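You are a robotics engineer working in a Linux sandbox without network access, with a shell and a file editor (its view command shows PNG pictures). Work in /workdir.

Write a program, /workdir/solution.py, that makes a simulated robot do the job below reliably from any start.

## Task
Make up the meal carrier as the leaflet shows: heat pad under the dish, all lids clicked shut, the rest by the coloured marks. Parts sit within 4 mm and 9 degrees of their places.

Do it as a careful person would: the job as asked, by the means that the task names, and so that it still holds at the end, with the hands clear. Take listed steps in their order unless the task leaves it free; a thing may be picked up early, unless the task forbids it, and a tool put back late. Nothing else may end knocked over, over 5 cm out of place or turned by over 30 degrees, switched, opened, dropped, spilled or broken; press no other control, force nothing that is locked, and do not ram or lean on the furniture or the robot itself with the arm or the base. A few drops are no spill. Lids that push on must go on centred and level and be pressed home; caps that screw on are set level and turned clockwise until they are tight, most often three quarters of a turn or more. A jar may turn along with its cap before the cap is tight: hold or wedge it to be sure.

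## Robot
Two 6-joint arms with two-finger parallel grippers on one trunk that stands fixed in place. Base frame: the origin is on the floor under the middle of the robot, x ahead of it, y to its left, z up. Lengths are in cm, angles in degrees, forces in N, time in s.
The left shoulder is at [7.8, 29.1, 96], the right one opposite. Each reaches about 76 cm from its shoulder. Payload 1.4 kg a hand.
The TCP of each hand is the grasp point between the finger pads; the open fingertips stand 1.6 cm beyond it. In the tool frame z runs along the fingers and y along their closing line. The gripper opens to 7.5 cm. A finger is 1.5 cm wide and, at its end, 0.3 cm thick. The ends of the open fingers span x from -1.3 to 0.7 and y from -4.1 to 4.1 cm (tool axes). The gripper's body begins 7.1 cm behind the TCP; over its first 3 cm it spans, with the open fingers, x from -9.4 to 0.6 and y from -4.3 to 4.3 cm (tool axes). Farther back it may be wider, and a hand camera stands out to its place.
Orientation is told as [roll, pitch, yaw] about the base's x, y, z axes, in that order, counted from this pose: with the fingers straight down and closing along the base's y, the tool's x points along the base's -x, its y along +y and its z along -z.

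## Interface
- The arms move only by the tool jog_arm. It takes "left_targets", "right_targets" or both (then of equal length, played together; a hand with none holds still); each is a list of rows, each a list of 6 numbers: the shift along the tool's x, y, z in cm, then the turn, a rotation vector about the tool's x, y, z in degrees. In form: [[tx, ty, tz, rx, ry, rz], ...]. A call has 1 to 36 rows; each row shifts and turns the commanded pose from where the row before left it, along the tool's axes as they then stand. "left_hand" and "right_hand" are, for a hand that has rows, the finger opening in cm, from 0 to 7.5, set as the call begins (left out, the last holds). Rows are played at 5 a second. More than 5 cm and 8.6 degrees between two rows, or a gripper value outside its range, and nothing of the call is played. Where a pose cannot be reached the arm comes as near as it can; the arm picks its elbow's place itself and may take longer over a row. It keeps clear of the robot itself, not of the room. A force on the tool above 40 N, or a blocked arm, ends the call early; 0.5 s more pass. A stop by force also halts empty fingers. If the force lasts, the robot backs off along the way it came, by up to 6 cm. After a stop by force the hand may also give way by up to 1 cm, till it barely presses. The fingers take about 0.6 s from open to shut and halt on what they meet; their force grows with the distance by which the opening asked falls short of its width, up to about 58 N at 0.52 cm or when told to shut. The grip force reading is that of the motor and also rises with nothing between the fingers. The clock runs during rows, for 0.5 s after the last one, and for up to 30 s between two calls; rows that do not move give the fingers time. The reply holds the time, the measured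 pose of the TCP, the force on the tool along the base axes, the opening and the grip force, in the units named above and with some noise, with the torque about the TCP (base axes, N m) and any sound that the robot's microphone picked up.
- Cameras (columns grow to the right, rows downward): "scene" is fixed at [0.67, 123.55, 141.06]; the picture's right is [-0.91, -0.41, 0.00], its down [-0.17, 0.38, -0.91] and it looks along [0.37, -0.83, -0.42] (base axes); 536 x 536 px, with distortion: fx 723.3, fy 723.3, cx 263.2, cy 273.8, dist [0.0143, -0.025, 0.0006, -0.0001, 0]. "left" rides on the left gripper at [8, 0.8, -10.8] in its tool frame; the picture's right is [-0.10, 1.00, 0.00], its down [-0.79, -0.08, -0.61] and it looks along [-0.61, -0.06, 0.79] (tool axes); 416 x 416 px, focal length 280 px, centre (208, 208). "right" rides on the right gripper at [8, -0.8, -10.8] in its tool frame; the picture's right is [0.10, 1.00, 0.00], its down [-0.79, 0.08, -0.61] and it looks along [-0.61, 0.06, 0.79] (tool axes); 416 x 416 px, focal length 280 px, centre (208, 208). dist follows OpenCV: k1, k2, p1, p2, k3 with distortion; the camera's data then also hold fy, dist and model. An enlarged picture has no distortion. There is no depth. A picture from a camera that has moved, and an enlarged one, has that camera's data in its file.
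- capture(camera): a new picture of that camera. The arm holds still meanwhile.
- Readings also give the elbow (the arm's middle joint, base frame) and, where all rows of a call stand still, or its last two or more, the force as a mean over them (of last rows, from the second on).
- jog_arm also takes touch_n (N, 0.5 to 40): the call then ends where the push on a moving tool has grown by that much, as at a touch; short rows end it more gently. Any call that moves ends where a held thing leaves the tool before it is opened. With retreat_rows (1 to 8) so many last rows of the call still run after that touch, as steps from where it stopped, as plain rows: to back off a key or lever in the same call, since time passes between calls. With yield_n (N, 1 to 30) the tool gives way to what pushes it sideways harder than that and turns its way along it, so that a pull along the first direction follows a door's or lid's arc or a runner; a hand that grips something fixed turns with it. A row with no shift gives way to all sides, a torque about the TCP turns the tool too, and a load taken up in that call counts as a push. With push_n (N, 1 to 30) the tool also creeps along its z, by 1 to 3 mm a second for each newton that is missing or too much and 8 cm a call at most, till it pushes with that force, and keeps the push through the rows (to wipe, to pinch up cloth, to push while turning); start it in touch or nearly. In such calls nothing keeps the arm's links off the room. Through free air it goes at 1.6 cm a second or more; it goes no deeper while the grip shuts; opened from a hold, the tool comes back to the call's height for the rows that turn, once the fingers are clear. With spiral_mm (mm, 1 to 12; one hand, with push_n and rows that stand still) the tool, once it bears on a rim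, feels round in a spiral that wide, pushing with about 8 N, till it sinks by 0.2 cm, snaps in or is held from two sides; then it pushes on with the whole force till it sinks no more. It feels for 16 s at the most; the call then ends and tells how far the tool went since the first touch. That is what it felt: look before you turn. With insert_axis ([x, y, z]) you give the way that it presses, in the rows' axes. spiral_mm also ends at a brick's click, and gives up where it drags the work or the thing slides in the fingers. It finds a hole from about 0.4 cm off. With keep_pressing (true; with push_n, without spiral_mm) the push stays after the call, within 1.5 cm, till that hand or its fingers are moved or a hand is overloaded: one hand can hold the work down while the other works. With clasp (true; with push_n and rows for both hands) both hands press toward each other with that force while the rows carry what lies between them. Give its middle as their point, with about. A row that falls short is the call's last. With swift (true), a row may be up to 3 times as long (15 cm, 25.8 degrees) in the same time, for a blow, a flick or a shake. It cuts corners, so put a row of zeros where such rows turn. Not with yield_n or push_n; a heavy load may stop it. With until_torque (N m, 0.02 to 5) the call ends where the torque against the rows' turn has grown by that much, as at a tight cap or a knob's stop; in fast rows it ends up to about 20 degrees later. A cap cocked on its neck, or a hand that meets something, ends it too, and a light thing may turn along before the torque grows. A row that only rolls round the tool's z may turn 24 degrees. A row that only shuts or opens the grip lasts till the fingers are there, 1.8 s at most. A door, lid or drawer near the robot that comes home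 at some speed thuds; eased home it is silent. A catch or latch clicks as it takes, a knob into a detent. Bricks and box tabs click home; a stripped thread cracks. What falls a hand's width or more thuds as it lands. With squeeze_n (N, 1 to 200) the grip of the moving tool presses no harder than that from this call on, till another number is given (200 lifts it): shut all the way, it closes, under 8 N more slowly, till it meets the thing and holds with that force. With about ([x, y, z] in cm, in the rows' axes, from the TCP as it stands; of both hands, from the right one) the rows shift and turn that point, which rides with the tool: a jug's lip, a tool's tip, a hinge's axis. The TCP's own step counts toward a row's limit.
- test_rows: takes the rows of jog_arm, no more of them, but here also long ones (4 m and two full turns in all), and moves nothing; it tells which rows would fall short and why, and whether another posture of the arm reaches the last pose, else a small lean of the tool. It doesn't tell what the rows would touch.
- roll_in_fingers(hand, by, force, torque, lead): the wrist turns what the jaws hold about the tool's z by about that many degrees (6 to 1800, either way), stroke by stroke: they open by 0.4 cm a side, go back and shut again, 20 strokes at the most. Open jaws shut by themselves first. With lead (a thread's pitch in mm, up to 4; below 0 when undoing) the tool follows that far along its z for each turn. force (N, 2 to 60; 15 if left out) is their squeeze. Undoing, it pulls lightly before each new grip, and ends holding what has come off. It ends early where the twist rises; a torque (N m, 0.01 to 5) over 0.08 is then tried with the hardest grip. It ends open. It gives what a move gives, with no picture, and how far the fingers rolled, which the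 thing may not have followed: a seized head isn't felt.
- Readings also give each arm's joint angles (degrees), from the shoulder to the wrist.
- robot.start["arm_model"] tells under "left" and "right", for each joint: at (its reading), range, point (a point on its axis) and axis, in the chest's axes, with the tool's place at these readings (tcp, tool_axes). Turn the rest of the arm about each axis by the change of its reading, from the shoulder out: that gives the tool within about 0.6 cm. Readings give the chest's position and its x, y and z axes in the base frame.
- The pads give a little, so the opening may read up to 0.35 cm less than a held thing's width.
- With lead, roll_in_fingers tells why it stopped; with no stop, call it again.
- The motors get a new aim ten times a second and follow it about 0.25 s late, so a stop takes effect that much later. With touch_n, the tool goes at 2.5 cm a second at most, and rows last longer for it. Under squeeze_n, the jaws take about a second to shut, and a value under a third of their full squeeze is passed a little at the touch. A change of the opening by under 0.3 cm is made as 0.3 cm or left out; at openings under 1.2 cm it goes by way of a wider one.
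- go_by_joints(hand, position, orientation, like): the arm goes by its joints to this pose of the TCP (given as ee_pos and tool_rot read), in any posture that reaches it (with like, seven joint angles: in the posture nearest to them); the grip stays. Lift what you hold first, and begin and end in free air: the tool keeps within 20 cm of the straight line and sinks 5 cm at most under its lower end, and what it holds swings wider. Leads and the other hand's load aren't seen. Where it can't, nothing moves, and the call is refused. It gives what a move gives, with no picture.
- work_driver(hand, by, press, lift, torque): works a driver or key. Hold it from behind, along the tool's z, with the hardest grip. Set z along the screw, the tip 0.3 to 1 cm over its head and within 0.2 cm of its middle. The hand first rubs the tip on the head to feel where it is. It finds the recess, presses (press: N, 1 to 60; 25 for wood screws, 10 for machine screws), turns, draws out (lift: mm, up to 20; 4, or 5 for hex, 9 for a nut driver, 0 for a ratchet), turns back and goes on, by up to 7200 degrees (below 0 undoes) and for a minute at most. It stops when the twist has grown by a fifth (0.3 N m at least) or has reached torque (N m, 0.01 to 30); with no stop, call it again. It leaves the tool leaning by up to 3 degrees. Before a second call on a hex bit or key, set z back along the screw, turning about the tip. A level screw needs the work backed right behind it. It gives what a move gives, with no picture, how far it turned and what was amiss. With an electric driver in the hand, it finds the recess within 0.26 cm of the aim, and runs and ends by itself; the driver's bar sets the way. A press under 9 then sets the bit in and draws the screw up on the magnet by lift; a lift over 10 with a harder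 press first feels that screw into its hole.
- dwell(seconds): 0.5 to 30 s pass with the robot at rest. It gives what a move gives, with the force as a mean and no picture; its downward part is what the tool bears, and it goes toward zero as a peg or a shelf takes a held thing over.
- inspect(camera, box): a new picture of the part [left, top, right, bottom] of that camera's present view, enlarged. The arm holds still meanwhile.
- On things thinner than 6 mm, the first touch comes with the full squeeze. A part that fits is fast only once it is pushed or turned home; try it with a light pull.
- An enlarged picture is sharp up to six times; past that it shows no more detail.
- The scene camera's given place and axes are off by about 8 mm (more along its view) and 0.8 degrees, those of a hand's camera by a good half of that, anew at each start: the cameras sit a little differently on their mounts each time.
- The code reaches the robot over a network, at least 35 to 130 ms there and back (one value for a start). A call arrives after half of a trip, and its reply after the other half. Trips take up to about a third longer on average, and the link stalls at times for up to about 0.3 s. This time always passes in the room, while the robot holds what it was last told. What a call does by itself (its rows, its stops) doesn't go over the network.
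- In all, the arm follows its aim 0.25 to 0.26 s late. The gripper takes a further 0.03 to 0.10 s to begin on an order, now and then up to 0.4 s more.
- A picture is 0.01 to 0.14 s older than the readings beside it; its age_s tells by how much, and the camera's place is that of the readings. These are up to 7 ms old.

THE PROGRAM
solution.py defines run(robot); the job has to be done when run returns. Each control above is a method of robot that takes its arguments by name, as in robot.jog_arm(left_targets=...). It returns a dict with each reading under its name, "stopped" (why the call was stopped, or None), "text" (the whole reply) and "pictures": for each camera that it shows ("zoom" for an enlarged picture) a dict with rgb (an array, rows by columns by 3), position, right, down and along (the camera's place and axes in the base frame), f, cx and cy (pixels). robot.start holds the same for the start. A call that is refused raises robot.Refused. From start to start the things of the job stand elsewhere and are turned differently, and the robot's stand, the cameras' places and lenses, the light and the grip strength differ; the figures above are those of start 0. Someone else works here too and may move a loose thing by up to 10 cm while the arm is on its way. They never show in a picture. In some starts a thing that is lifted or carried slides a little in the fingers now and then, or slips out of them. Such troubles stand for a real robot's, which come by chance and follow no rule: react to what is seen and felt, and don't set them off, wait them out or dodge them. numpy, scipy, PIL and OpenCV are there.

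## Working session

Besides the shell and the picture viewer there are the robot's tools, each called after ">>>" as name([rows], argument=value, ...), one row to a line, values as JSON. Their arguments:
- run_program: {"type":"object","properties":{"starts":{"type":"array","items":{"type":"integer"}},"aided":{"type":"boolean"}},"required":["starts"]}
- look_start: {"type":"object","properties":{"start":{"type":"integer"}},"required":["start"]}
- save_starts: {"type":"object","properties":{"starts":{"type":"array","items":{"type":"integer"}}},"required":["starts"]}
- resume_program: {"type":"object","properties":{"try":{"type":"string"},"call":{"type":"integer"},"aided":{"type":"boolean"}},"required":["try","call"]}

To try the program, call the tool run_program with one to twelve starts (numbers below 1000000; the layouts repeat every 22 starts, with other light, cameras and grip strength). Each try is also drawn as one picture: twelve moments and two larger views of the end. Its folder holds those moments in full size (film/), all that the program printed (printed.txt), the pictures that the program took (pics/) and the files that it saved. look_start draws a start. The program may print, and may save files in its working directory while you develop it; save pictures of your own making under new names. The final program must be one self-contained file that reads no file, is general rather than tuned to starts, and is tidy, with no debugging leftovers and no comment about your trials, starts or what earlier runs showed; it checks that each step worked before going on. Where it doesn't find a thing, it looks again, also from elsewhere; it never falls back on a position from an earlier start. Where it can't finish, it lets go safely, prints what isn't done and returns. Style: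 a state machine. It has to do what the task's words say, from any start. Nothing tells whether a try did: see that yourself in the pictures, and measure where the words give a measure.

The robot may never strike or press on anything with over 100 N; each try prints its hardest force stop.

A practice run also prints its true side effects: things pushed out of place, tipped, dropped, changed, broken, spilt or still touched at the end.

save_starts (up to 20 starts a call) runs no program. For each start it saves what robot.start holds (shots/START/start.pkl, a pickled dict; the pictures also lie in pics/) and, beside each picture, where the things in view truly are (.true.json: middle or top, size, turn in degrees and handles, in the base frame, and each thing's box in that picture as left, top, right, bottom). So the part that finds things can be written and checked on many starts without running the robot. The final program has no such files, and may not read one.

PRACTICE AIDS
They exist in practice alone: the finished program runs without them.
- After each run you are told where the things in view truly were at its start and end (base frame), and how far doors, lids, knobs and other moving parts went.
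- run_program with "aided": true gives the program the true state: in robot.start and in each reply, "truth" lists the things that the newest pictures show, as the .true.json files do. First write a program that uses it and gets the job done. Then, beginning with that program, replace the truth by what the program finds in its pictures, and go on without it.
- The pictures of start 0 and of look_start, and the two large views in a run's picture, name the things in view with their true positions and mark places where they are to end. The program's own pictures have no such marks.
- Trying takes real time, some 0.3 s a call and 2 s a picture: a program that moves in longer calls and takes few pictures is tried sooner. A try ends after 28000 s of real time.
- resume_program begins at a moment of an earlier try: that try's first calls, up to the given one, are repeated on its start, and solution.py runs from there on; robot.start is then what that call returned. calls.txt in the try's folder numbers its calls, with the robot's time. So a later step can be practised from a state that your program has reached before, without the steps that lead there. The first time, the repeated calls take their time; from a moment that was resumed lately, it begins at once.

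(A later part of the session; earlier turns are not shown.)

View /workdir/pics/m.png

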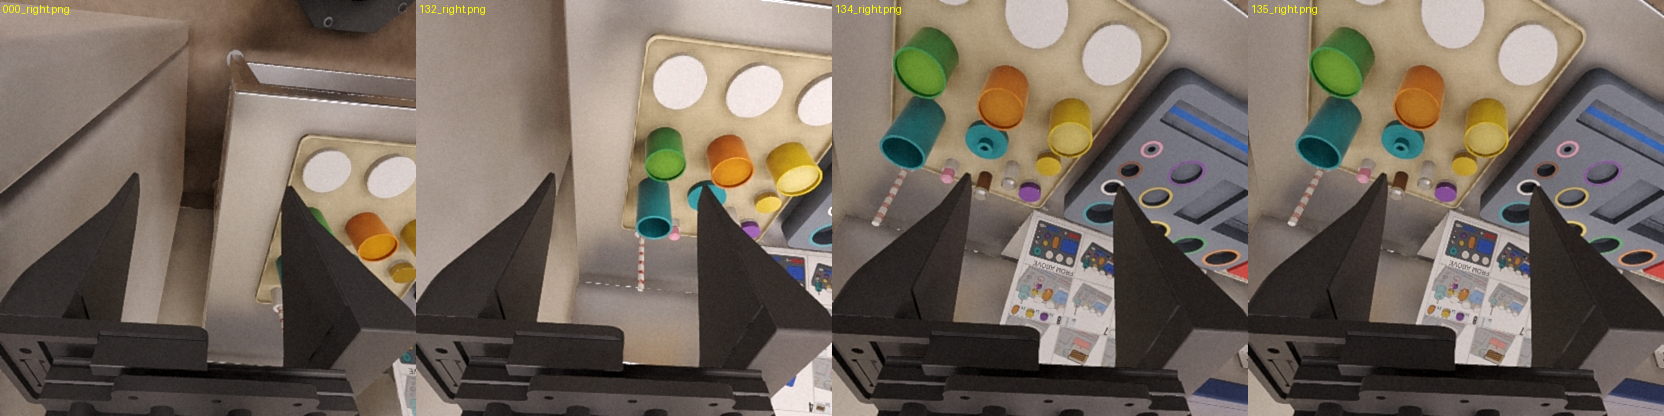

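```bash
cd /workdir; ls; wc -l src/*.py; cat src/a_head.py src/b_shapes.py
```

```text
ba.py
devlib.py
dv.py
err1.py
err2.py
err3.py
err4.py
err5.py
id1.py
id2.py
kin.py
mont.py
pics
runs
shots
solution.py
src
start0
t1.py
t2.py
t3.py
t4.py
t5.py
t6.py
tab.py
v005b.pkl
vis0.py
   69 src/a_head.py
  169 src/b_shapes.py
  176 src/c_vision.py
   80 src/d_kin.py
   81 src/e_joints.py
  108 src/f_arm.py
  683 total
"""Makes up the meal carrier as its leaflet shows.

Lengths are in cm and angles in degrees. Poses are 4 x 4 matrices. The world
frame is the carrier's: origin in the middle of its top, x away from the robot,
y to the left, z up.
"""
import math

import cv2
import numpy as np
from scipy.ndimage import gaussian_filter1d
from scipy.spatial.transform import Rotation


# ---------------------------------------------------------------- poses

def shift(x=0.0, y=0.0, z=0.0):
    pose = np.eye(4)
    pose[:3, 3] = x, y, z
    return pose


def turn(axis, degrees):
    i, j = {"x": (1, 2), "y": (2, 0), "z": (0, 1)}[axis]
    cos, sin = math.cos(math.radians(degrees)), math.sin(math.radians(degrees))
    pose = np.eye(4)
    pose[i, i], pose[i, j], pose[j, i], pose[j, j] = cos, -sin, sin, cos
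    return pose


def inverse(pose):
    result = np.eye(4)
    result[:3, :3] = pose[:3, :3].T
    result[:3, 3] = -pose[:3, :3].T @ pose[:3, 3]
    return result


def apply(pose, points):
    return np.asarray(points, float) @ pose[:3, :3].T + pose[:3, 3]


def nudged(pose, step):
    """The pose shifted by step[:3] and turned about its own origin by step[3:], in outer axes."""
    result = pose.copy()
    result[:3, :3] = cv2.Rodrigues(np.radians(np.asarray(step[3:], float)))[0] @ pose[:3, :3]
    result[:3, 3] += step[:3]
    return result


def difference(goal, pose):
    """The step for which nudged(pose, step) is the goal."""
    rotation = Rotation.from_matrix(goal[:3, :3] @ pose[:3, :3].T)
    return np.r_[goal[:3, 3] - pose[:3, 3], rotation.as_rotvec(degrees=True)]


def yaw_of(pose):
    return math.degrees(math.atan2(pose[1, 0], pose[0, 0]))


def lean_of(pose):
    return math.degrees(math.acos(min(1.0, pose[2, 2])))


def upright(pose, height):
    return shift(pose[0, 3], pose[1, 3], height) @ turn("z", yaw_of(pose))


FINGERS_DOWN = turn("y", 180)


# ---------------------------------------------------------------- shapes

def outline(half_x, half_y, radius, per_corner=12):
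    """Points round a rounded rectangle, anticlockwise."""
    angle = (np.arange(4)[:, None] + np.linspace(0, 1, per_corner + 1)).ravel() * np.pi / 2
    corner = np.repeat([[1, 1], [-1, 1], [-1, -1], [1, -1]], per_corner + 1, axis=0)
    return corner * [half_x - radius, half_y - radius] + radius * np.c_[np.cos(angle), np.sin(angle)]


def sample_loop(corners, spacing):
    """Evenly spaced points along a closed polygon, and its direction at each."""
    steps = np.roll(corners, -1, axis=0) - corners
    lengths = np.linalg.norm(steps, axis=1) + 1e-9
    ends = np.cumsum(lengths)
    count = int(np.clip(ends[-1] / spacing, 20, 110))
    along = (np.arange(count) + 0.5) * ends[-1] / count
    i = np.searchsorted(ends, along)
    directions = steps[i] / lengths[i, None]
    return corners[i] + directions * (along - ends[i] + lengths[i])[:, None], directions


class Solid:
    """A convex stack of rounded rectangles, each given as height, half sizes and corner radius."""

    def __init__(self, colour, layers, at=(0, 0), hollows=()):
        self.colour, self.at, self.hollows = colour, np.array(at, float), hollows
        self.layers = np.array(layers, float)
        self.corners = np.vstack([np.c_[outline(a, b, r) + at, np.full(52, z)] for z, a, b, r in layers])
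        self.low, self.high = self.layers[0, 0], self.layers[-1, 0]
        _, self.half_x, self.half_y, self.radius = self.layers[np.argmax(self.layers[:, 1])]
        self.middle = np.r_[self.at, (self.low + self.high) / 2]
        self.bound = np.linalg.norm(self.corners - self.middle, axis=1).max()

    def distance(self, points):
        local = np.abs(points - self.middle)
        x, y = local[..., 0] - self.half_x + self.radius, local[..., 1] - self.half_y + self.radius
        side = np.hypot(np.maximum(x, 0), np.maximum(y, 0)) + np.minimum(np.maximum(x, y), 0) - self.radius
        end = local[..., 2] - (self.high - self.low) / 2
        result = np.hypot(np.maximum(side, 0), np.maximum(end, 0)) + np.minimum(np.maximum(side, end), 0)
        for hollow in self.hollows:
            result = np.maximum(result, -hollow.distance(points))
        return result

    def hides(self, points, eye, margin):
        rays = eye - points
        lengths = np.linalg.norm(rays, axis=1)
        rays = rays / lengths[:, None]
        nearest = np.sum((self.middle - points) * rays, axis=1)
        close = np.linalg.norm(points + rays * nearest[:, None] - self.middle, axis=1) < self.bound + margin
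        first = np.clip(nearest - self.bound, 0.25, lengths)[close]
        last = np.clip(nearest + self.bound, 0.25, lengths)[close]
        along = first[:, None] + (last - first)[:, None] * np.linspace(0, 1, 32) ** 1.5
        result = np.zeros(len(points), bool)
        result[close] = self.distance(points[close, None] + rays[close, None] * along[..., None]).min(axis=1) < margin
        return result


def disc(colour, radius, low, high, bevel=0.0, at=(0, 0)):
    top = radius - bevel
    layers = [(low, radius, radius, radius), (high - bevel, radius, radius, radius), (high, top, top, top)]
    return Solid(colour, layers if bevel else layers[:2], at)


def block(colour, half_x, half_y, radius, low, high, rounding=0.0, at=(0, 0), hollows=()):
    layers = []
    for angle in np.radians([-90, -60, -30, 0, 0, 30, 60, 90] if rounding else [-90, 90]):
        lower = len(layers) < (4 if rounding else 1)
        inset = rounding * (1 - math.cos(angle))
        height = (low + rounding if lower else high - rounding) + rounding * math.sin(angle)
        layers.append((height, half_x - inset, half_y - inset, max(radius - inset, 0.01)))
    return Solid(colour, layers, at, hollows)


class Line:
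    """A level closed line on a thing, with the colours within and without where they are known."""

    def __init__(self, half_x, half_y, radius, height, at=(0, 0), within=None, without=None):
        corners = np.c_[outline(half_x, half_y, radius) + at, np.full(52, height)]
        self.points, self.directions = sample_loop(corners, 0.35)
        self.change = np.zeros(3) if within is None else np.subtract(without, within)


def ring(radius, height, at=(0, 0), within=None, without=None):
    return Line(radius, radius, radius, height, at, within, without)


class Thing:
    def __init__(self, name, solids, lines=()):
        self.name, self.solids, self.lines = name, solids, lines
        self.height = max([solid.high for solid in solids], default=0)
        self.pose = None

    def distance(self, points):
        local = apply(inverse(self.pose), points)
        return np.min([solid.distance(local) for solid in self.solids], axis=0)


GREY, DARK, WHITE = (118, 121, 130), (45, 46, 50), (235, 232, 228)
ORANGE, GREEN, YELLOW, TEAL = (215, 125, 45), (70, 160, 70), (220, 195, 55), (50, 160, 165)
GOLD, PURPLE, BROWN, PINK = (215, 185, 75), (140, 75, 165), (135, 85, 55), (230, 145, 175)
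RED, BLUE, CRUST = (205, 55, 50), (50, 105, 200), (190, 130, 55)

# Round pockets: colour of the mark, place, radius of the hole, radii of the mark, depth.
ROUND_POCKETS = {
    "soup pot": (ORANGE, (8.8, 13.5), 2.6, 2.6, 3.1, 2.5),
    "pea pot": (GREEN, (8.8, 5.3), 2.6, 2.6, 3.1, 2.5),
    "custard pot": (YELLOW, (8.8, -2.9), 2.6, 2.6, 3.1, 2.5),
    "cup": (TEAL, (8.8, -12.5), 2.6, 2.6, 3.1, 3.0),
    "butter": (GOLD, (1.8, -8.2), 1.9, 1.9, 2.3, 1.0),
    "jam": (PURPLE, (-3.8, -8.2), 1.9, 1.9, 2.3, 1.0),
    "salt": (WHITE, (3.0, -14.8), 1.2, 1.2, 1.6, 2.0),
    "pepper": (BROWN, (-0.8, -14.8), 1.2, 1.2, 1.6, 2.0),
    "peg": (PINK, (-4.8, -14.8), 0.45, 0.9, 1.3, 1.8),
}
# Oblong pockets: colour of the stripe on the floor, place, half sizes, depth.
OBLONG_POCKETS = {
    "dish": (None, (-1.0, 10.3), 4.4, 5.9, 3.0),
    "roll": (None, (-1.0, -0.7), 4.45, 2.7, 1.2),
    "fork": (RED, (-9.7, 8.8), 1.5, 8.1, 0.8),
    "spoon": (BLUE, (-9.7, -8.8), 1.5, 8.1, 0.8),
}
TRAY_FLOOR = -3.2


def make_carrier():
    hollows, lines = [], []
    for colour, at, hole, inner, outer, depth in ROUND_POCKETS.values():
        hollows.append(disc(None, hole, -depth, 5, at=at))
        lines += [ring(outer, 0, at, colour, GREY), ring(inner, 0, at, DARK if hole == inner else GREY, colour)]
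    for stripe, at, half_x, half_y, depth in OBLONG_POCKETS.values():
        hollows.append(block(None, half_x, half_y, 0.3, -depth, 5, at=at))
        lines.append(Line(half_x, half_y, 0.3, 0, at, DARK, GREY))
        if stripe:
            lines.append(Line(0.4, 7.5, 0.01, 0.03 - depth, at, stripe, GREY))
    carrier = Thing("carrier", [block(None, 13, 18, 1.5, -3.6, 0, hollows=hollows)], lines)
    carrier.pose = np.eye(4)
    return carrier


# The outline that a hand's camera sees of a finger, y counted from its pad.
FINGER_OUTLINE = np.array([[0.76, 2.1, -4.7], [0.66, 0.73, -1.15], [0.66, 0.24, 1.59],
                           [0.54, 0.02, 1.62], [-0.63, -0.04, 1.4], [-4.37, 0.17, -2.8]])
# Cuts across a finger: z, from x to x, thickness.
FINGER_CUTS = np.array([[1.6, -0.7, 0.66, 0.28], [-1.15, -3.0, 0.7, 0.75], [-4.7, -6.1, 0.8, 2.15], [-6.9, -9.9, 0.8, 2.5]])
OPEN = 7.5


def finger_pieces(width):
    """The corners of convex pieces that cover both fingers and their rail, in the tool frame."""
    pieces = [np.array([(x, y, z) for x in (-9.9, 0.9) for y in (-6.5, 6.5) for z in (-6.8, -9)])]
    for side in (1, -1):
        for cuts in zip(FINGER_CUTS, FINGER_CUTS[1:]):
            pieces.append(np.array([(x, side * (width / 2 + y), z) for z, back, front, thick in cuts
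                                    for x in (back, front) for y in (0, thick)]))
    return pieces


def make_fingers():
    lines = []
    for side in (1, -1):
        corners = (FINGER_OUTLINE + (0, OPEN / 2, 0)) * (1, side, 1)
        for start, end, count in zip(corners, corners[1:], (24, 20, 3, 3, 24)):
            line = ring(1, 0, within=DARK, without=GREY)
            line.points = np.linspace(start, end, count + 4)[2:-2]
            line.directions = np.tile(side * (end - start) / np.linalg.norm(end - start), (count, 1))
            lines.append(line)
    return Thing("fingers", [], lines)
```

```bash
cd /workdir; cat src/c_vision.py src/d_kin.py
```

```text
# ---------------------------------------------------------------- seeing

def chroma(rgb):
    """Two numbers for a colour that do not change with the shading."""
    log = np.log(np.asarray(rgb, np.float32) + 12)
    return np.stack([(log[..., 0] - log[..., 1]) * 0.707, (log[..., 0] + log[..., 1] - 2 * log[..., 2]) * 0.408], -1)


def look_up(image, pixels):
    flat = np.asarray(pixels, np.float32).reshape(-1, 2)
    padded = np.zeros((-(-len(flat) // 512) * 512 or 512, 2), np.float32)
    padded[:len(flat)] = flat
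    values = cv2.remap(image, padded.reshape(-1, 512, 2), None, cv2.INTER_LINEAR)
    return values.reshape(len(padded), -1)[:len(flat)].reshape(pixels.shape[:-1] + image.shape[2:])


class View:
    """A picture with its camera's pose; `free` is 1 where the robot's own hand is not in the way."""

    def __init__(self, picture, pose, balance):
        self.rgb = picture["rgb"].astype(np.float32) * np.float32(balance)
        self.pose, self.focal = pose, picture["f"]
        self.centre = np.array([picture["cx"], picture["cy"]]) - 0.5
        self.free = np.zeros(self.rgb.shape[:2], np.float32)
        self.free[4:-4, 4:-4] = 1
        self.chroma = chroma(cv2.GaussianBlur(self.rgb, (0, 0), 0.8))
        self.grain = self.edge_directions()

    def edge_directions(self):
        """Near an edge, the unit vector at twice the angle of its normal; elsewhere about zero."""
        log = np.log(self.rgb + 25)
        fine, wide = cv2.GaussianBlur(log, (0, 0), 0.9), cv2.GaussianBlur(log, (0, 0), 3)
        dx, dy = (cv2.Sobel(fine - 0.7 * wide, cv2.CV_32F, *order) / 8 for order in ((1, 0), (0, 1)))
        xx, yy, xy = (np.sum(product, axis=2) for product in (dx * dx, dy * dy, dx * dy))
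        grain = np.dstack([xx - yy, 2 * xy]) / (xx + yy + 0.0008)[..., None]
        return cv2.GaussianBlur(grain, (0, 0), 1.3)

    def project(self, points):
        local = (points - self.pose[:3, 3]) @ self.pose[:3, :3]
        return self.centre + self.focal * local[..., :2] / np.maximum(local[..., 2:], 0.5)

    def cover(self, corners, border=7):
        hull = cv2.convexHull(np.clip(self.project(corners), -3000, 3000).round().astype(np.int32))
        cv2.fillConvexPoly(self.free, hull, 0)
        cv2.polylines(self.free, [hull], True, 0, border)


class Edges:
    """Points on the edges that a view should show of a thing, in the thing's own frame."""

    def __init__(self, thing, pose, view, others=()):
        points, directions, changes, hues, owners = [], [], [], [], []

        def add(where, way, change, hue, owner):
            for column, value in zip((points, directions, changes, hues), (where, way, change, hue)):
                column.append(np.broadcast_to(value, (len(where), len(np.atleast_2d(value)[0]))))
            owners.append(np.full(len(where), owner))

        for number, solid in enumerate(thing.solids):
            if solid.colour is not None:
                hull = cv2.convexHull(view.project(apply(pose, solid.corners)).astype(np.float32),
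                                      clockwise=True, returnPoints=False).ravel()
                hue = chroma(solid.colour)
                add(*sample_loop(solid.corners[hull], 0.3), np.zeros(3), hue * (np.linalg.norm(hue) > 0.2), number)
        for line in thing.lines:
            add(line.points, line.directions, line.change, np.zeros(2), -1)
        self.points, self.directions, self.changes, self.hues = map(np.vstack, (points, directions, changes, hues))
        owners = np.concatenate(owners)
        world, eye = apply(pose, self.points), view.pose[:3, 3]
        seen = look_up(view.free, view.project(world)) > 0.9
        for number, solid in enumerate(thing.solids):
            test = seen & (owners != number)
            seen[test] = ~solid.hides(self.points[test], apply(inverse(pose), eye), -0.03)
        for other in others:
            back = inverse(other.pose)
            for solid in other.solids:
                margin = 0.0 if solid.hollows else 0.12
                seen[seen] = ~solid.hides(apply(back, world[seen]), apply(back, eye), margin)
        self.share = seen.mean()
        self.points, self.directions = self.points[seen], self.directions[seen]
        self.changes, self.hues = self.changes[seen], self.hues[seen]

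    def pixels(self, pose, view):
        """Where the points fall in the picture, and the outward normals there."""
        pixels = view.project(apply(pose, self.points))
        along = view.project(apply(pose, self.points + 0.01 * self.directions)) - pixels
        return pixels, along[:, ::-1] * [-1, 1] / (np.linalg.norm(along, axis=1, keepdims=True) + 1e-9)

    def measure(self, pose, view, reach):
        """For each point, how many pixels farther out the picture's edge lies, and whether there is one."""
        pixels, normals = self.pixels(pose, view)
        offsets = np.arange(-reach - 3, reach + 3.01, 0.5)
        probes = pixels[:, None] + offsets[:, None] * normals[:, None]
        slope = gaussian_filter1d(look_up(view.rgb, probes), 1.3, axis=1, order=1, mode="nearest") * 2
        strength = np.linalg.norm(slope, axis=2) + 1e-6
        known = np.linalg.norm(self.changes, axis=1, keepdims=True)
        agreement = np.einsum("nsc,nc->ns", slope, self.changes / (known + 1e-9)) / strength
        weight = np.where(known > 0, np.clip(2.5 * agreement - 0.75, 0, 1), 1)
        tint = np.einsum("nsc,nc->ns", look_up(view.chroma, probes), self.hues)
        fall = (np.roll(tint, 4, axis=1) - np.roll(tint, -4, axis=1)) / (np.sum(self.hues ** 2, axis=1)[:, None] + 1e-9)
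        weight = weight * np.where(self.hues.any(axis=1)[:, None], np.clip(0.1 + 3 * fall, 0.05, 1), 1)
        peak = (strength > np.roll(strength, 1, axis=1)) & (strength >= np.roll(strength, -1, axis=1))
        merit = peak * (np.abs(offsets) <= reach) * weight * strength ** 2 / (strength ** 2 + 80)
        merit *= look_up(view.free, probes) > 0.9
        best = np.argmax(merit * np.exp(-0.5 * (offsets / reach) ** 2), axis=1).clip(1, len(offsets) - 2)
        rows = np.arange(len(best))
        before, top, after = (strength[rows, best + k] for k in (-1, 0, 1))
        found = offsets[best] + 0.25 * np.clip((before - after) / np.minimum(before - 2 * top + after, -1e-6), -1, 1)
        return found, merit[rows, best] > 0.1


class Fit:
    """Refines a thing's pose by its edges in some views, from a guess with the given covariance."""

    def __init__(self, thing, guess, covariance, views, others=(), reaches=(5, 3, 2, 2), start=None):
        prior = np.linalg.inv(covariance)
        self.pose = guess if start is None else start
        for number, reach in enumerate(reaches):
            if number % 2 == 0:
                edges = [Edges(thing, self.pose, view, others) for view in views]
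            rows, misses, count = [np.zeros((0, 6))], [np.zeros(0)], 0
            for edge, view in zip(edges, views):
                if len(edge.points):
                    found, good = edge.measure(self.pose, view, reach)
                    rows.append(self.gradient(edge, view)[good])
                    misses.append(found[good])
                    count += len(good)
            rows, misses = np.vstack(rows), np.concatenate(misses)
            step, pull = np.zeros(6), prior @ difference(guess, self.pose)
            for scale in (0.5, 0.3, 0.2, 0.2):
                weight = 1 / (1 + ((misses - rows @ step) / (scale * reach)) ** 2)
                information = prior + rows.T @ (rows * weight[:, None]) / 0.8 ** 2
                step = np.linalg.solve(information, rows.T @ (misses * weight) / 0.8 ** 2 + pull)
            self.pose = nudged(self.pose, step)
        self.covariance = np.linalg.inv(information)
        self.count, self.hits = count, int(np.sum(np.abs(misses - rows @ step) < 0.8))
        self.quality = self.hits / max(count, 20)

    def gradient(self, edge, view):
        world = apply(self.pose, edge.points)
        pixels, normals = edge.pixels(self.pose, view)
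        depth = (world - view.pose[:3, 3]) @ view.pose[:3, 2]
        local = np.c_[normals * view.focal, -np.sum(normals * (pixels - view.centre), axis=1)] / depth[:, None]
        push = local @ view.pose[:3, :3].T
        return np.c_[push, np.radians(np.cross(world - self.pose[:3, 3], push))]


def spread(*deviations):
    return np.diag(np.square(deviations))


def search_carrier(view, heights):
    """The carrier's rough pose: the level place at which its coloured marks match the picture best."""
    cells = 3
    ahead = view.pose[:2, 3] + 22 * view.pose[:2, 2] / np.linalg.norm(view.pose[:2, 2])
    grid = np.mgrid[-36:36:1 / cells, -36:36:1 / cells].transpose(1, 2, 0) + ahead
    marks = []
    for yaw in range(-30, 31, 3):
        mark = np.zeros((38 * cells, 44 * cells, 2), np.float32)
        for colour, at, _, inner, outer, _ in ROUND_POCKETS.values():
            x, y = (apply(turn("z", yaw), (*at, 0))[:2] + (19, 22)) * cells * 16
            cv2.circle(mark, (int(y), int(x)), int((inner + outer) * cells * 8), chroma(colour).tolist(), 1, cv2.LINE_8, 4)
        marks.append((yaw, cv2.GaussianBlur(mark, (0, 0), 0.8)))
    best = (-1, None)
    for height in heights:
        pixels = view.project(np.dstack([grid, np.full(grid.shape[:2], height)]))
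        flat = look_up(view.chroma, pixels)
        flat = flat - cv2.GaussianBlur(flat, (0, 0), 2.5)
        flat *= (look_up(view.free, pixels) / (np.linalg.norm(flat, axis=2) + 0.12))[..., None]
        for yaw, mark in marks:
            _, match, _, (column, row) = cv2.minMaxLoc(cv2.matchTemplate(flat, mark, cv2.TM_CCORR))
            if match > best[0]:
                best = (match, shift(*(grid[row, column] + (19, 22)), height) @ turn("z", yaw))
    return best[1]


# ---------------------------------------------------------------- the arms

class Kinematics:
    """One arm in the robot's base frame.

    Its six angles are azimuth, shoulder, elbow, wrist pitch, wrist yaw and roll,
    counted alike for the left and the right arm.
    """
    MOVING = [0, 1, 3, 4, 5, 6]
    ZERO = np.array([0, 0, 0, 0, 90.0, 0])

    def __init__(self, model, chest):
        point = np.array(model["point"])[self.MOVING] + chest
        axis = np.array(model["axis"])[self.MOVING]
        side = np.sign(axis[0, 2])
        self.sign = np.array([side, 1, 1, 1, -side, side])
        self.low, self.high = np.sort([self.angles(r) for r in np.transpose(model["range"])], axis=0)
        self.shoulder = shift(point[0, 0], point[0, 1], point[1, 2])
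        self.offset = np.linalg.norm((point[1] - point[0])[:2])
        self.upper = np.linalg.norm(point[2] - point[1])
        self.fore = np.linalg.norm(point[3] - point[2])
        bend = math.acos((point[2] - point[1]) @ (point[3] - point[2]) / self.upper / self.fore)
        self.straight = self.angles(model["at"])[2] - math.degrees(bend)
        wrist = point[4] - axis[4] * ((point[4] - point[3]) @ axis[4])
        self.link = np.linalg.norm(wrist - point[3])
        self.tool = np.array(model["tool_axes"]) @ (np.array(model["tcp"]) + chest - wrist)

    def angles(self, reading):
        return self.sign * (np.array(reading)[self.MOVING] - self.ZERO)

    def forward(self, q):
        upper, fore = math.radians(q[1]), math.radians(q[1] + q[2] - self.straight)
        reach = self.offset + self.upper * math.sin(upper) + self.fore * math.sin(fore)
        height = self.upper * math.cos(upper) + self.fore * math.cos(fore)
        return (self.shoulder @ turn("z", q[0]) @ shift(reach, 0, height) @ turn("y", q[1] + q[2] + q[3] - 180)
                @ shift(z=-self.link) @ turn("x", q[4]) @ FINGERS_DOWN @ turn("z", q[5]) @ shift(*self.tool))

    def backward(self, pose):
        """The angles for a pose of the TCP; a pose that is too far gives a straight elbow."""
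        wrist = apply(pose, -self.tool) - self.shoulder[:3, 3]
        azimuth = math.degrees(math.atan2(wrist[1], wrist[0]))
        m = turn("z", -azimuth) @ pose @ FINGERS_DOWN
        pitch, yaw = math.atan2(m[0, 2], m[2, 2]), -math.asin(np.clip(m[1, 2], -1, 1))
        roll = -math.atan2(m[1, 0], m[1, 1])
        reach = math.hypot(wrist[0], wrist[1]) - self.offset + self.link * math.sin(pitch)
        height = wrist[2] + self.link * math.cos(pitch)
        cos = (reach ** 2 + height ** 2 - self.upper ** 2 - self.fore ** 2) / (2 * self.upper * self.fore)
        bend = math.acos(np.clip(cos, -1, 1))
        upper = math.atan2(reach, height) - math.atan2(self.fore * math.sin(bend), self.upper + self.fore * math.cos(bend))
        shoulder, elbow = math.degrees(upper), math.degrees(bend) + self.straight
        return np.array([azimuth, shoulder, elbow, 180 + math.degrees(pitch) - shoulder - elbow,
                         math.degrees(yaw), math.degrees(roll)])

    def margin(self, q):
        """How far the nearest joint is from its end, or the elbow from being straight."""
        return min(np.min(q - self.low), np.min(self.high - q), q[2] - self.straight - 6)


def slopes(function, values):
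    """How the pose that the function gives changes with each of its values."""
    pose = function(values)
    columns = []
    for step in np.eye(len(values)) * 1e-3:
        moved = function(values + step)
        spin = moved[:3, :3] @ pose[:3, :3].T
        columns.append(np.r_[moved[:3, 3] - pose[:3, 3], np.degrees([spin[2, 1], spin[0, 2], spin[1, 0]])])
    return np.transpose(columns) * 1e3


def read_pose(reply, hand):
    roll, pitch, yaw = reply[hand + "_tool_rot"]
    return shift(*reply[hand + "_ee_pos"]) @ turn("z", yaw) @ turn("y", pitch) @ turn("x", roll) @ FINGERS_DOWN


def camera_pose(picture):
    pose = shift(*picture["position"])
    pose[:3, :3] = Rotation.from_matrix(np.c_[picture["right"], picture["down"], picture["along"]]).as_matrix()
    return pose
```

```bash
cd /workdir; cat src/e_joints.py src/f_arm.py; cat dv.py; cat solution.py; cat tab.py mont.py
```

```text
class Joints:
    """Drives one arm by its joint angles and makes up for their friction."""
    PLAY = np.array([0.45, 0.02, 0.06, 0.06, 0.17, 0.09])

    def __init__(self, robot, hand):
        self.robot, self.hand = robot, hand
        self.kin = Kinematics(robot.start["arm_model"][hand], np.array(robot.start["chest position"]))
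        self.lag = {1: np.array([0.35, 1.8, 0.3, 1.5, 1.15, 0.9]),
                    -1: np.array([-0.35, -1.7, -1.7, -0.8, -1.15, -0.9])}
        self.heard = ""
        self.command = self.kin.backward(read_pose(robot.start, hand))
        self.take(robot.start)

    def take(self, reply):
        """Keeps the readings of a reply; the TCP's place refines the rounded joint angles."""
        q = self.kin.angles(reply[self.hand + "_joint angles"])
        weight = np.array([100, 100, 100, 25, 25, 25])
        a = slopes(self.kin.forward, q) * weight[:, None]
        miss = difference(read_pose(reply, self.hand), self.kin.forward(q)) * weight
        self.note(q + np.linalg.solve(a.T @ a + np.eye(6) * 1000, a.T @ miss))
        self.width = reply[self.hand + "_grip_width"]
        self.force = np.array(reply[self.hand + "_ft_force"])

    def note(self, motors):
        self.motors = motors
        self.effort = np.clip(self.command - motors, self.lag[-1], self.lag[1])
        self.q = motors - self.PLAY * self.effort

    def play(self, commands, rest=2, grip=None, **options):
        """Plays the commanded joint angles, one a row, or more rows where the step is too long."""
        rows, pose, last = [], self.kin.forward(self.command), self.command
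        for command in commands:
            step = difference(self.kin.forward(command), pose)
            count = int(max(np.linalg.norm(step[:3]) / 4.5, np.linalg.norm(step[3:]) / 7.8)) + 1
            for q in np.linspace(last, command, count + 1)[1:]:
                goal = self.kin.forward(q)
                rows.append((difference(inverse(pose) @ goal, np.eye(4)).tolist(), q))
                pose = goal
            last = command
        rows += [([0.0] * 6, last)] * rest
        if grip is not None:
            options[self.hand + "_hand"] = float(np.clip(grip, 0, 7.5))
        for first in range(0, len(rows), 36):
            batch = rows[first:first + 36]
            reply = self.robot.jog_arm(**{self.hand + "_targets": [row for row, _ in batch]}, **options)
            self.command = batch[-1][1]
            self.take(reply)
            self.heard += reply["text"]
            if reply["stopped"]:
                break
        return reply

    def follow(self, path, **options):
        """Moves the links through the joint angles of the path; each motor leads by its friction."""
        commands, way, last = [], np.zeros(6), self.q
        lead = self.command - self.q
        run = np.zeros(6)
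        for q in path:
            step = q - last
            turned = (np.abs(step) > 0.02) & (np.sign(step) != way)
            if turned.any():
                way = np.where(turned, np.sign(step), way)
                run[turned] = 0
                lag = np.where(way > 0, self.lag[1], self.lag[-1]) * (1 + self.PLAY)
                lead = np.where(turned, lag, lead)
                if not commands:
                    commands.append(last + lead)
            commands.append(q + lead)
            run += np.abs(step)
            last = q
        reply = self.play(commands, **options)
        self.way, self.run = way, run
        return reply

    def learn(self):
        """After a move through free air: notes the friction of the joints that were sliding."""
        for sign, lag in self.lag.items():
            sliding = (self.way == sign) & (self.run > 0.75)
            lag[sliding] += 0.7 * np.clip(self.command - self.motors - lag, -0.8, 0.8)[sliding]


class Arm(Joints):
    """An arm that knows where its hand truly is.

    A Kalman filter, fed by the carrier's edges in the hand camera's pictures, holds what
    the readings miss: offsets, play and sag of the joints, the place of the arm's base
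    in the world, the camera's turn on its mount, and a rest that is valid near the last picture.
    """
    BASE, MOUNT, LOCAL = slice(21, 27), slice(27, 33), slice(33, 39)
    DOUBT = np.array([2.5] * 6 + [0.1] * 6 + [0.15] * 6 + [0.5] * 3 + [3, 3, 3, 0.1, 0.1, 5]
                     + [0.06, 0.06, 0.06, 0.4, 0.4, 0.4] + [0.05, 0.05, 0.05, 0.1, 0.1, 0.1])

    def __init__(self, robot, hand):
        super().__init__(robot, hand)
        self.given_mount = inverse(read_pose(robot.start, hand)) @ camera_pose(robot.start["pictures"][hand])
        self.mount = self.given_mount
        self.base = np.eye(4)
        self.errors = np.zeros(len(self.DOUBT))
        self.covariance = np.diag(self.DOUBT ** 2)
        self.seen_at = self.q
        self.balance = np.ones(3)

    def kept(self, q):
        return math.exp(-np.linalg.norm(q - self.seen_at) / 20)

    def tool_at(self, q, errors=None):
        """The true pose of the TCP in the world at these joint angles."""
        errors = self.errors if errors is None else errors
        upper, fore, hand = np.sin(np.radians(np.cumsum(q[1:4]) - [0, self.kin.straight, 0]))
        bent = q + errors[:6] + errors[6:12] * self.effort + errors[12:18] * (q - [0, 45, 60, 55, 0, 0]) / 50
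        bent[1:4] += errors[18:21] * [upper + fore - 1.7, fore - 1, hand - 0.35]
        pose = nudged(np.eye(4), errors[self.BASE]) @ self.base @ self.kin.forward(bent)
        return nudged(pose, errors[self.LOCAL] * self.kept(q))

    def view_at(self, errors):
        """The pose of the TCP as the camera on its measured mount would have it."""
        return self.tool_at(self.q, errors) @ nudged(np.eye(4), errors[self.MOUNT])

    @property
    def tool(self):
        return self.tool_at(self.q)

    @property
    def grip_frame(self):
        return self.view_at(self.errors)

    def solve(self, goal, rounds=4):
        nominal = inverse(self.base) @ goal
        for _ in range(rounds):
            q = self.kin.backward(nominal)
            nominal = self.kin.forward(q) @ inverse(self.tool_at(q)) @ goal
        return self.kin.backward(nominal)

    def photograph(self):
        self.picture = self.robot.capture(camera=self.hand)["pictures"][self.hand]
        self.note(self.kin.backward(camera_pose(self.picture) @ inverse(self.given_mount)))
        kept = np.ones(len(self.errors))
        kept[self.LOCAL] = 0.9 * self.kept(self.q)
        self.errors *= kept
        self.covariance = self.covariance * np.outer(kept, kept) + np.diag((1 - kept ** 2) * self.DOUBT ** 2)
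        self.seen_at = self.q
        view = View(self.picture, self.grip_frame @ self.mount, self.balance)
        for piece in finger_pieces(self.width):
            view.cover(apply(self.grip_frame, piece))
        return view

    def register(self, view, carrier, others, reaches=(5, 3, 2, 2)):
        """Corrects the arm's model and the view's pose by the carrier's edges, if they fit."""
        frame = self.grip_frame
        lever = -np.eye(6)
        lever[:3, 3:] = np.radians(np.cross(frame[:3, 3], np.eye(3)))
        effect = lever @ slopes(self.view_at, self.errors)
        expected = effect @ self.covariance @ effect.T
        fit = Fit(carrier, np.eye(4), expected, [view], others, reaches)
        if fit.hits >= 40 and fit.quality > 0.55:
            gain = self.covariance @ effect.T @ np.linalg.inv(expected)
            start, goal = self.errors, inverse(fit.pose) @ frame
            for _ in range(3):
                miss = lever @ difference(goal, self.grip_frame) + effect @ (self.errors - start)
                self.errors = start + gain @ miss
            self.covariance = self.covariance - gain @ (expected - fit.covariance) @ gain.T
            view.pose = self.grip_frame @ self.mount
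        return fit

    def find_fingers(self, pictures):
        """Measures where the camera sits on the hand; in the mean of the pictures only the fingers stay sharp."""
        mean = dict(pictures[0], rgb=np.mean([picture["rgb"] for picture in pictures], axis=0))
        view = View(mean, self.mount, np.ones(3))
        about = self.mount
        fit = Fit(make_fingers(), np.eye(4), spread(0.5, 0.5, 0.5, 0.4, 0.4, 0.4), [view],
                  reaches=(26, 18, 12, 8, 5, 3, 2, 2))
        if fit.quality > 0.6:
            self.mount = inverse(fit.pose) @ about
        return fit

    def move(self, goal, speed=3.0, **options):
        """Goes straight in joint space."""
        step = difference(goal, self.tool)
        rows = int(max(np.linalg.norm(step[:3]) / speed, np.linalg.norm(step[3:]) / speed / 2)) + 2
        reply = self.follow(np.linspace(self.q, self.solve(goal), rows + 1)[1:], **options)
        self.learn()
        return reply


def hand_pose(position, yaw, tilt, lean=0.0):
    """With tilt the fingers point forward; lean turns their closing line out of the level."""
    return shift(*position) @ turn("z", yaw) @ turn("y", -tilt) @ turn("x", lean) @ FINGERS_DOWN

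import pickle,json,glob,time,os,sys
def use(*names):
    for f in sorted(glob.glob('/workdir/src/*.py')):
        if not names or os.path.basename(f)[0] in names: exec(compile(open(f).read(),f,'exec'),globals())
import numpy as np, cv2
np.set_printoptions(precision=2,suppress=True,linewidth=200)
def loadpic(f):
    d=json.load(open(f.replace('.png','.json')));d['rgb']=cv2.imread(f)[:,:,::-1].copy();return d
def campose(p):
    C=np.eye(4);u,_,v=np.linalg.svd(np.c_[p['right'],p['down'],p['along']]);C[:3,:3]=u@v;C[:3,3]=p['position'];return C
def overlay(view,items,s=2,others=(),crop=None,reach=2):
    im=cv2.resize((view.rgb*(.75+.25*view.free[...,None])).clip(0,255).astype(np.uint8),None,fx=s,fy=s,interpolation=cv2.INTER_CUBIC);A=[]
    for th,pose in items:
        e=Edges(th,pose,view,[o for o in others if o is not th])
        if not len(e.points): continue
        px,n=e.pixels(pose,view);d,ok=e.measure(pose,view,reach);A.append(px)
        for p,nn,dd,o in zip(px,n,d,ok):
            cv2.circle(im,tuple((((p+.5)*s-.5)*16).round().astype(int).tolist()),16 if s<4 else 22,(0,255,0) if o and abs(dd)<.8 else (255,255,0) if o else (255,0,0),-1,cv2.LINE_AA,4)
    if crop and A:
        A=np.vstack(A);c=(A.min(0)+A.max(0))/2*s;h=max(np.ptp(A,axis=0).max()*s*.65,20)
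        im=cv2.resize(cv2.getRectSubPix(im,(int(2*h),int(2*h)),tuple(map(float,c))),(crop,crop),interpolation=cv2.INTER_AREA)
    elif crop: im=cv2.resize(im,(crop,crop))
    return im
def sheet(ims,cols,f='/workdir/pics/m.png',labels=None):
    h=max(i.shape[0] for i in ims);w=max(i.shape[1] for i in ims);W=np.zeros((h*-(-len(ims)//cols),w*cols,3),np.uint8)
    for k,i in enumerate(ims):
        W[k//cols*h:k//cols*h+i.shape[0],k%cols*w:k%cols*w+i.shape[1]]=i
        if labels: cv2.putText(W,str(labels[k]),(k%cols*w+3,k//cols*h+13),0,.45,(255,255,0),1,cv2.LINE_AA)
    cv2.imwrite(f,W[:,:,::-1])
exec(open('/workdir/dv.py').read());use('a','b','c','d','e','f')
LOG=[]
def go(A,*p):
    T=hand_pose(p[:3],*p[3:])
    for k in range(30):
        if A.kin.margin(A.solve(T))>6: break
        d=(A.base@A.kin.shoulder)[:3,3]-T[:3,3];d[2]=0;T=shift(*(d/np.linalg.norm(d)))@T
    A.move(T)
def shot(A,C,tag,reg=True,**k):
    v=A.photograph();p0=A.grip_frame
    F=A.register(v,C,[],**k) if reg else None
    if F: print(tag,A.hand,p0[:3,3],F.count,F.hits,difference(A.grip_frame,p0))
    LOG.append(dict(tag=tag,h=A.hand,pic=A.picture,pose=v.pose,q=A.q,motors=A.motors,effort=A.effort,command=A.command,frame=A.grip_frame,free=v.free>0,mount=A.mount));return v
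def run(robot):
    L=Arm(robot,'left');R=Arm(robot,'right');C=make_carrier()
    for A,sg,poses in((L,1,[(-4,12,10,-15,15),(4,10,9,-20,28),(5,0,9,-35,32),(-2,-6,9,-35,20,8),(-8,4,8,-85,5),(-2,8,8,-80,20,-8),(-6,0,12,10,5),(0,14,9,-50,10)]),
                (R,-1,[(-4,-10,9,25,15),(4,-12,9,25,32),(2,-8,14,45,30,8),(-6,-14,9,60,10),(-4,-12,9,0,25,-8),(-2,-16,10,70,25),(-8,-4,10,20,5)])):
        pics=[robot.start['pictures'][A.hand]]
        for p in [(34,30*sg,99,0,10),(37,14*sg,99,-20*sg,15)]:
            A.move(hand_pose(p[:3],*p[3:]));v=A.photograph();pics.append(A.picture)
        F=A.find_fingers(pics);print('fingers',F.count,F.hits,difference(F.pose,np.eye(4)))
        v=A.photograph();g=search_carrier(v,np.arange(70,90,2));F=Fit(C,g,spread(2,2,2,4,4,4),[v],reaches=(12,9,6,4,3,2));print(F.pose,F.count,F.hits)
        A.base=inverse(upright(F.pose,F.pose[2,3]))
        shot(A,C,'cal',reaches=(16,12,9,6,4,3,2,2))
        for p in poses: go(A,*p);shot(A,C,'cal',reaches=(14,9,6,4,3,2,2,2))
        print(A.errors)
        if sg==1:
            go(A,0,8,8,-25,22);mid=(A.lag[1]+A.lag[-1])/2;half=(A.lag[1]-A.lag[-1])/2;shot(A,C,'arrive');A.play([A.motors+mid]);shot(A,C,'centre')
            for j in (0,1,2,3,4):
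                for s in (1,1,-1,-1,-1,1):
                    c=A.motors+mid;b=c.copy();b[j]+=s*(half[j]+[.6,.7,.5,.5,.6][j]);A.play([b,b,c+np.eye(6)[j]*s*.25],rest=1);shot(A,C,f'p{j}')
            P=[(-10,30,16,0,10),(0,34,14,0,20),(8,30,8,0,30),(-6,27,7,0,10),(-4,40,6,0,5),(0,28,7,-70,10),(0,34,7,70,10),(-8,36,8,60,5),(-8,30,8,-80,5),(6,40,6,10,28),(2,6,16,-20,40),(0,18,18,-20,45)]
        else: P=[(-10,-32,16,0,5),(0,-32,15,0,20),(8,-30,14,0,35),(-8,-33,6,0,0),(-8,-28,7,-50,10),(-6,-36,9,60,10),(6,-27,7,0,25),(10,-33,8,0,35),(4,-28,9,-50,20),(2,-36,10,40,20),(6,-42,14,-10,45),(0,-10,18,20,45)]
        for p in P: go(A,*p);shot(A,C,'tray',reg=False)
        go(A,-18,35*sg,20,0,0)
    pickle.dump(LOG,open('log.pkl','wb'))
import json,glob,pickle,numpy as np
def truth(s):
    T={}
    for c in ['scene','left','right']:
        for t in json.load(open(f'shots/{s}/pics/000_{c}.true.json'))['things']: T[t['name']]=t
    return T
if __name__=='__main__':
  names=list(truth(0))
  for n in names:
    print(n)
    for s in range(20):
        T=truth(s); t=T.get(n)
        if t is None: print('   ',s,None); continue
        c=T['meal carrier']; a=np.radians(c['yaw']+90); R=np.array([[np.cos(a),-np.sin(a)],[np.sin(a),np.cos(a)]])
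        print('   ',s,t['centre'],t['size'],t['yaw'],np.round(R.T@(np.array(t['centre'][:2])-c['centre'][:2]),1)) if (n in('meal carrier','heat pad','dinner dish','soup pot') or s<6) else None
  print(set(n for s in range(20) for n in truth(s)))
  for s in range(20):
    st=pickle.load(open(f'shots/{s}/start.pkl','rb'))
    print(s,st['left_ee_pos'],st['left_tool_rot'],st['right_ee_pos'],st['right_tool_rot'],st['chest position'],st['pictures']['scene']['position'],st['pictures']['left']['f'],st['pictures']['right']['f'],st['pictures']['scene']['rgb'].shape, st['pictures']['left']['rgb'].shape, [k for k in st['pictures']['left']])
import sys
from PIL import Image, ImageDraw
def mont(files,out,cols=3,scale=1):
    ims=[Image.open(f).convert('RGB') for f in files]
    w=int(max(i.width for i in ims)*scale);h=int(max(i.height for i in ims)*scale)
    rows=(len(ims)+cols-1)//cols
    W=Image.new('RGB',(w*cols,h*rows))
    for k,(i,f) in enumerate(zip(ims,files)):
        i=i.resize((int(i.width*scale),int(i.height*scale)),Image.LANCZOS)
        ImageDraw.Draw(i).text((3,3),f.split('/')[-1],fill=(255,255,0))
        W.paste(i,((k%cols)*w,(k//cols)*h))
    W.save(out)
if __name__=='__main__':
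    mont(sys.argv[3:],'/workdir/pics/m.png',int(sys.argv[1]),float(sys.argv[2]))
```

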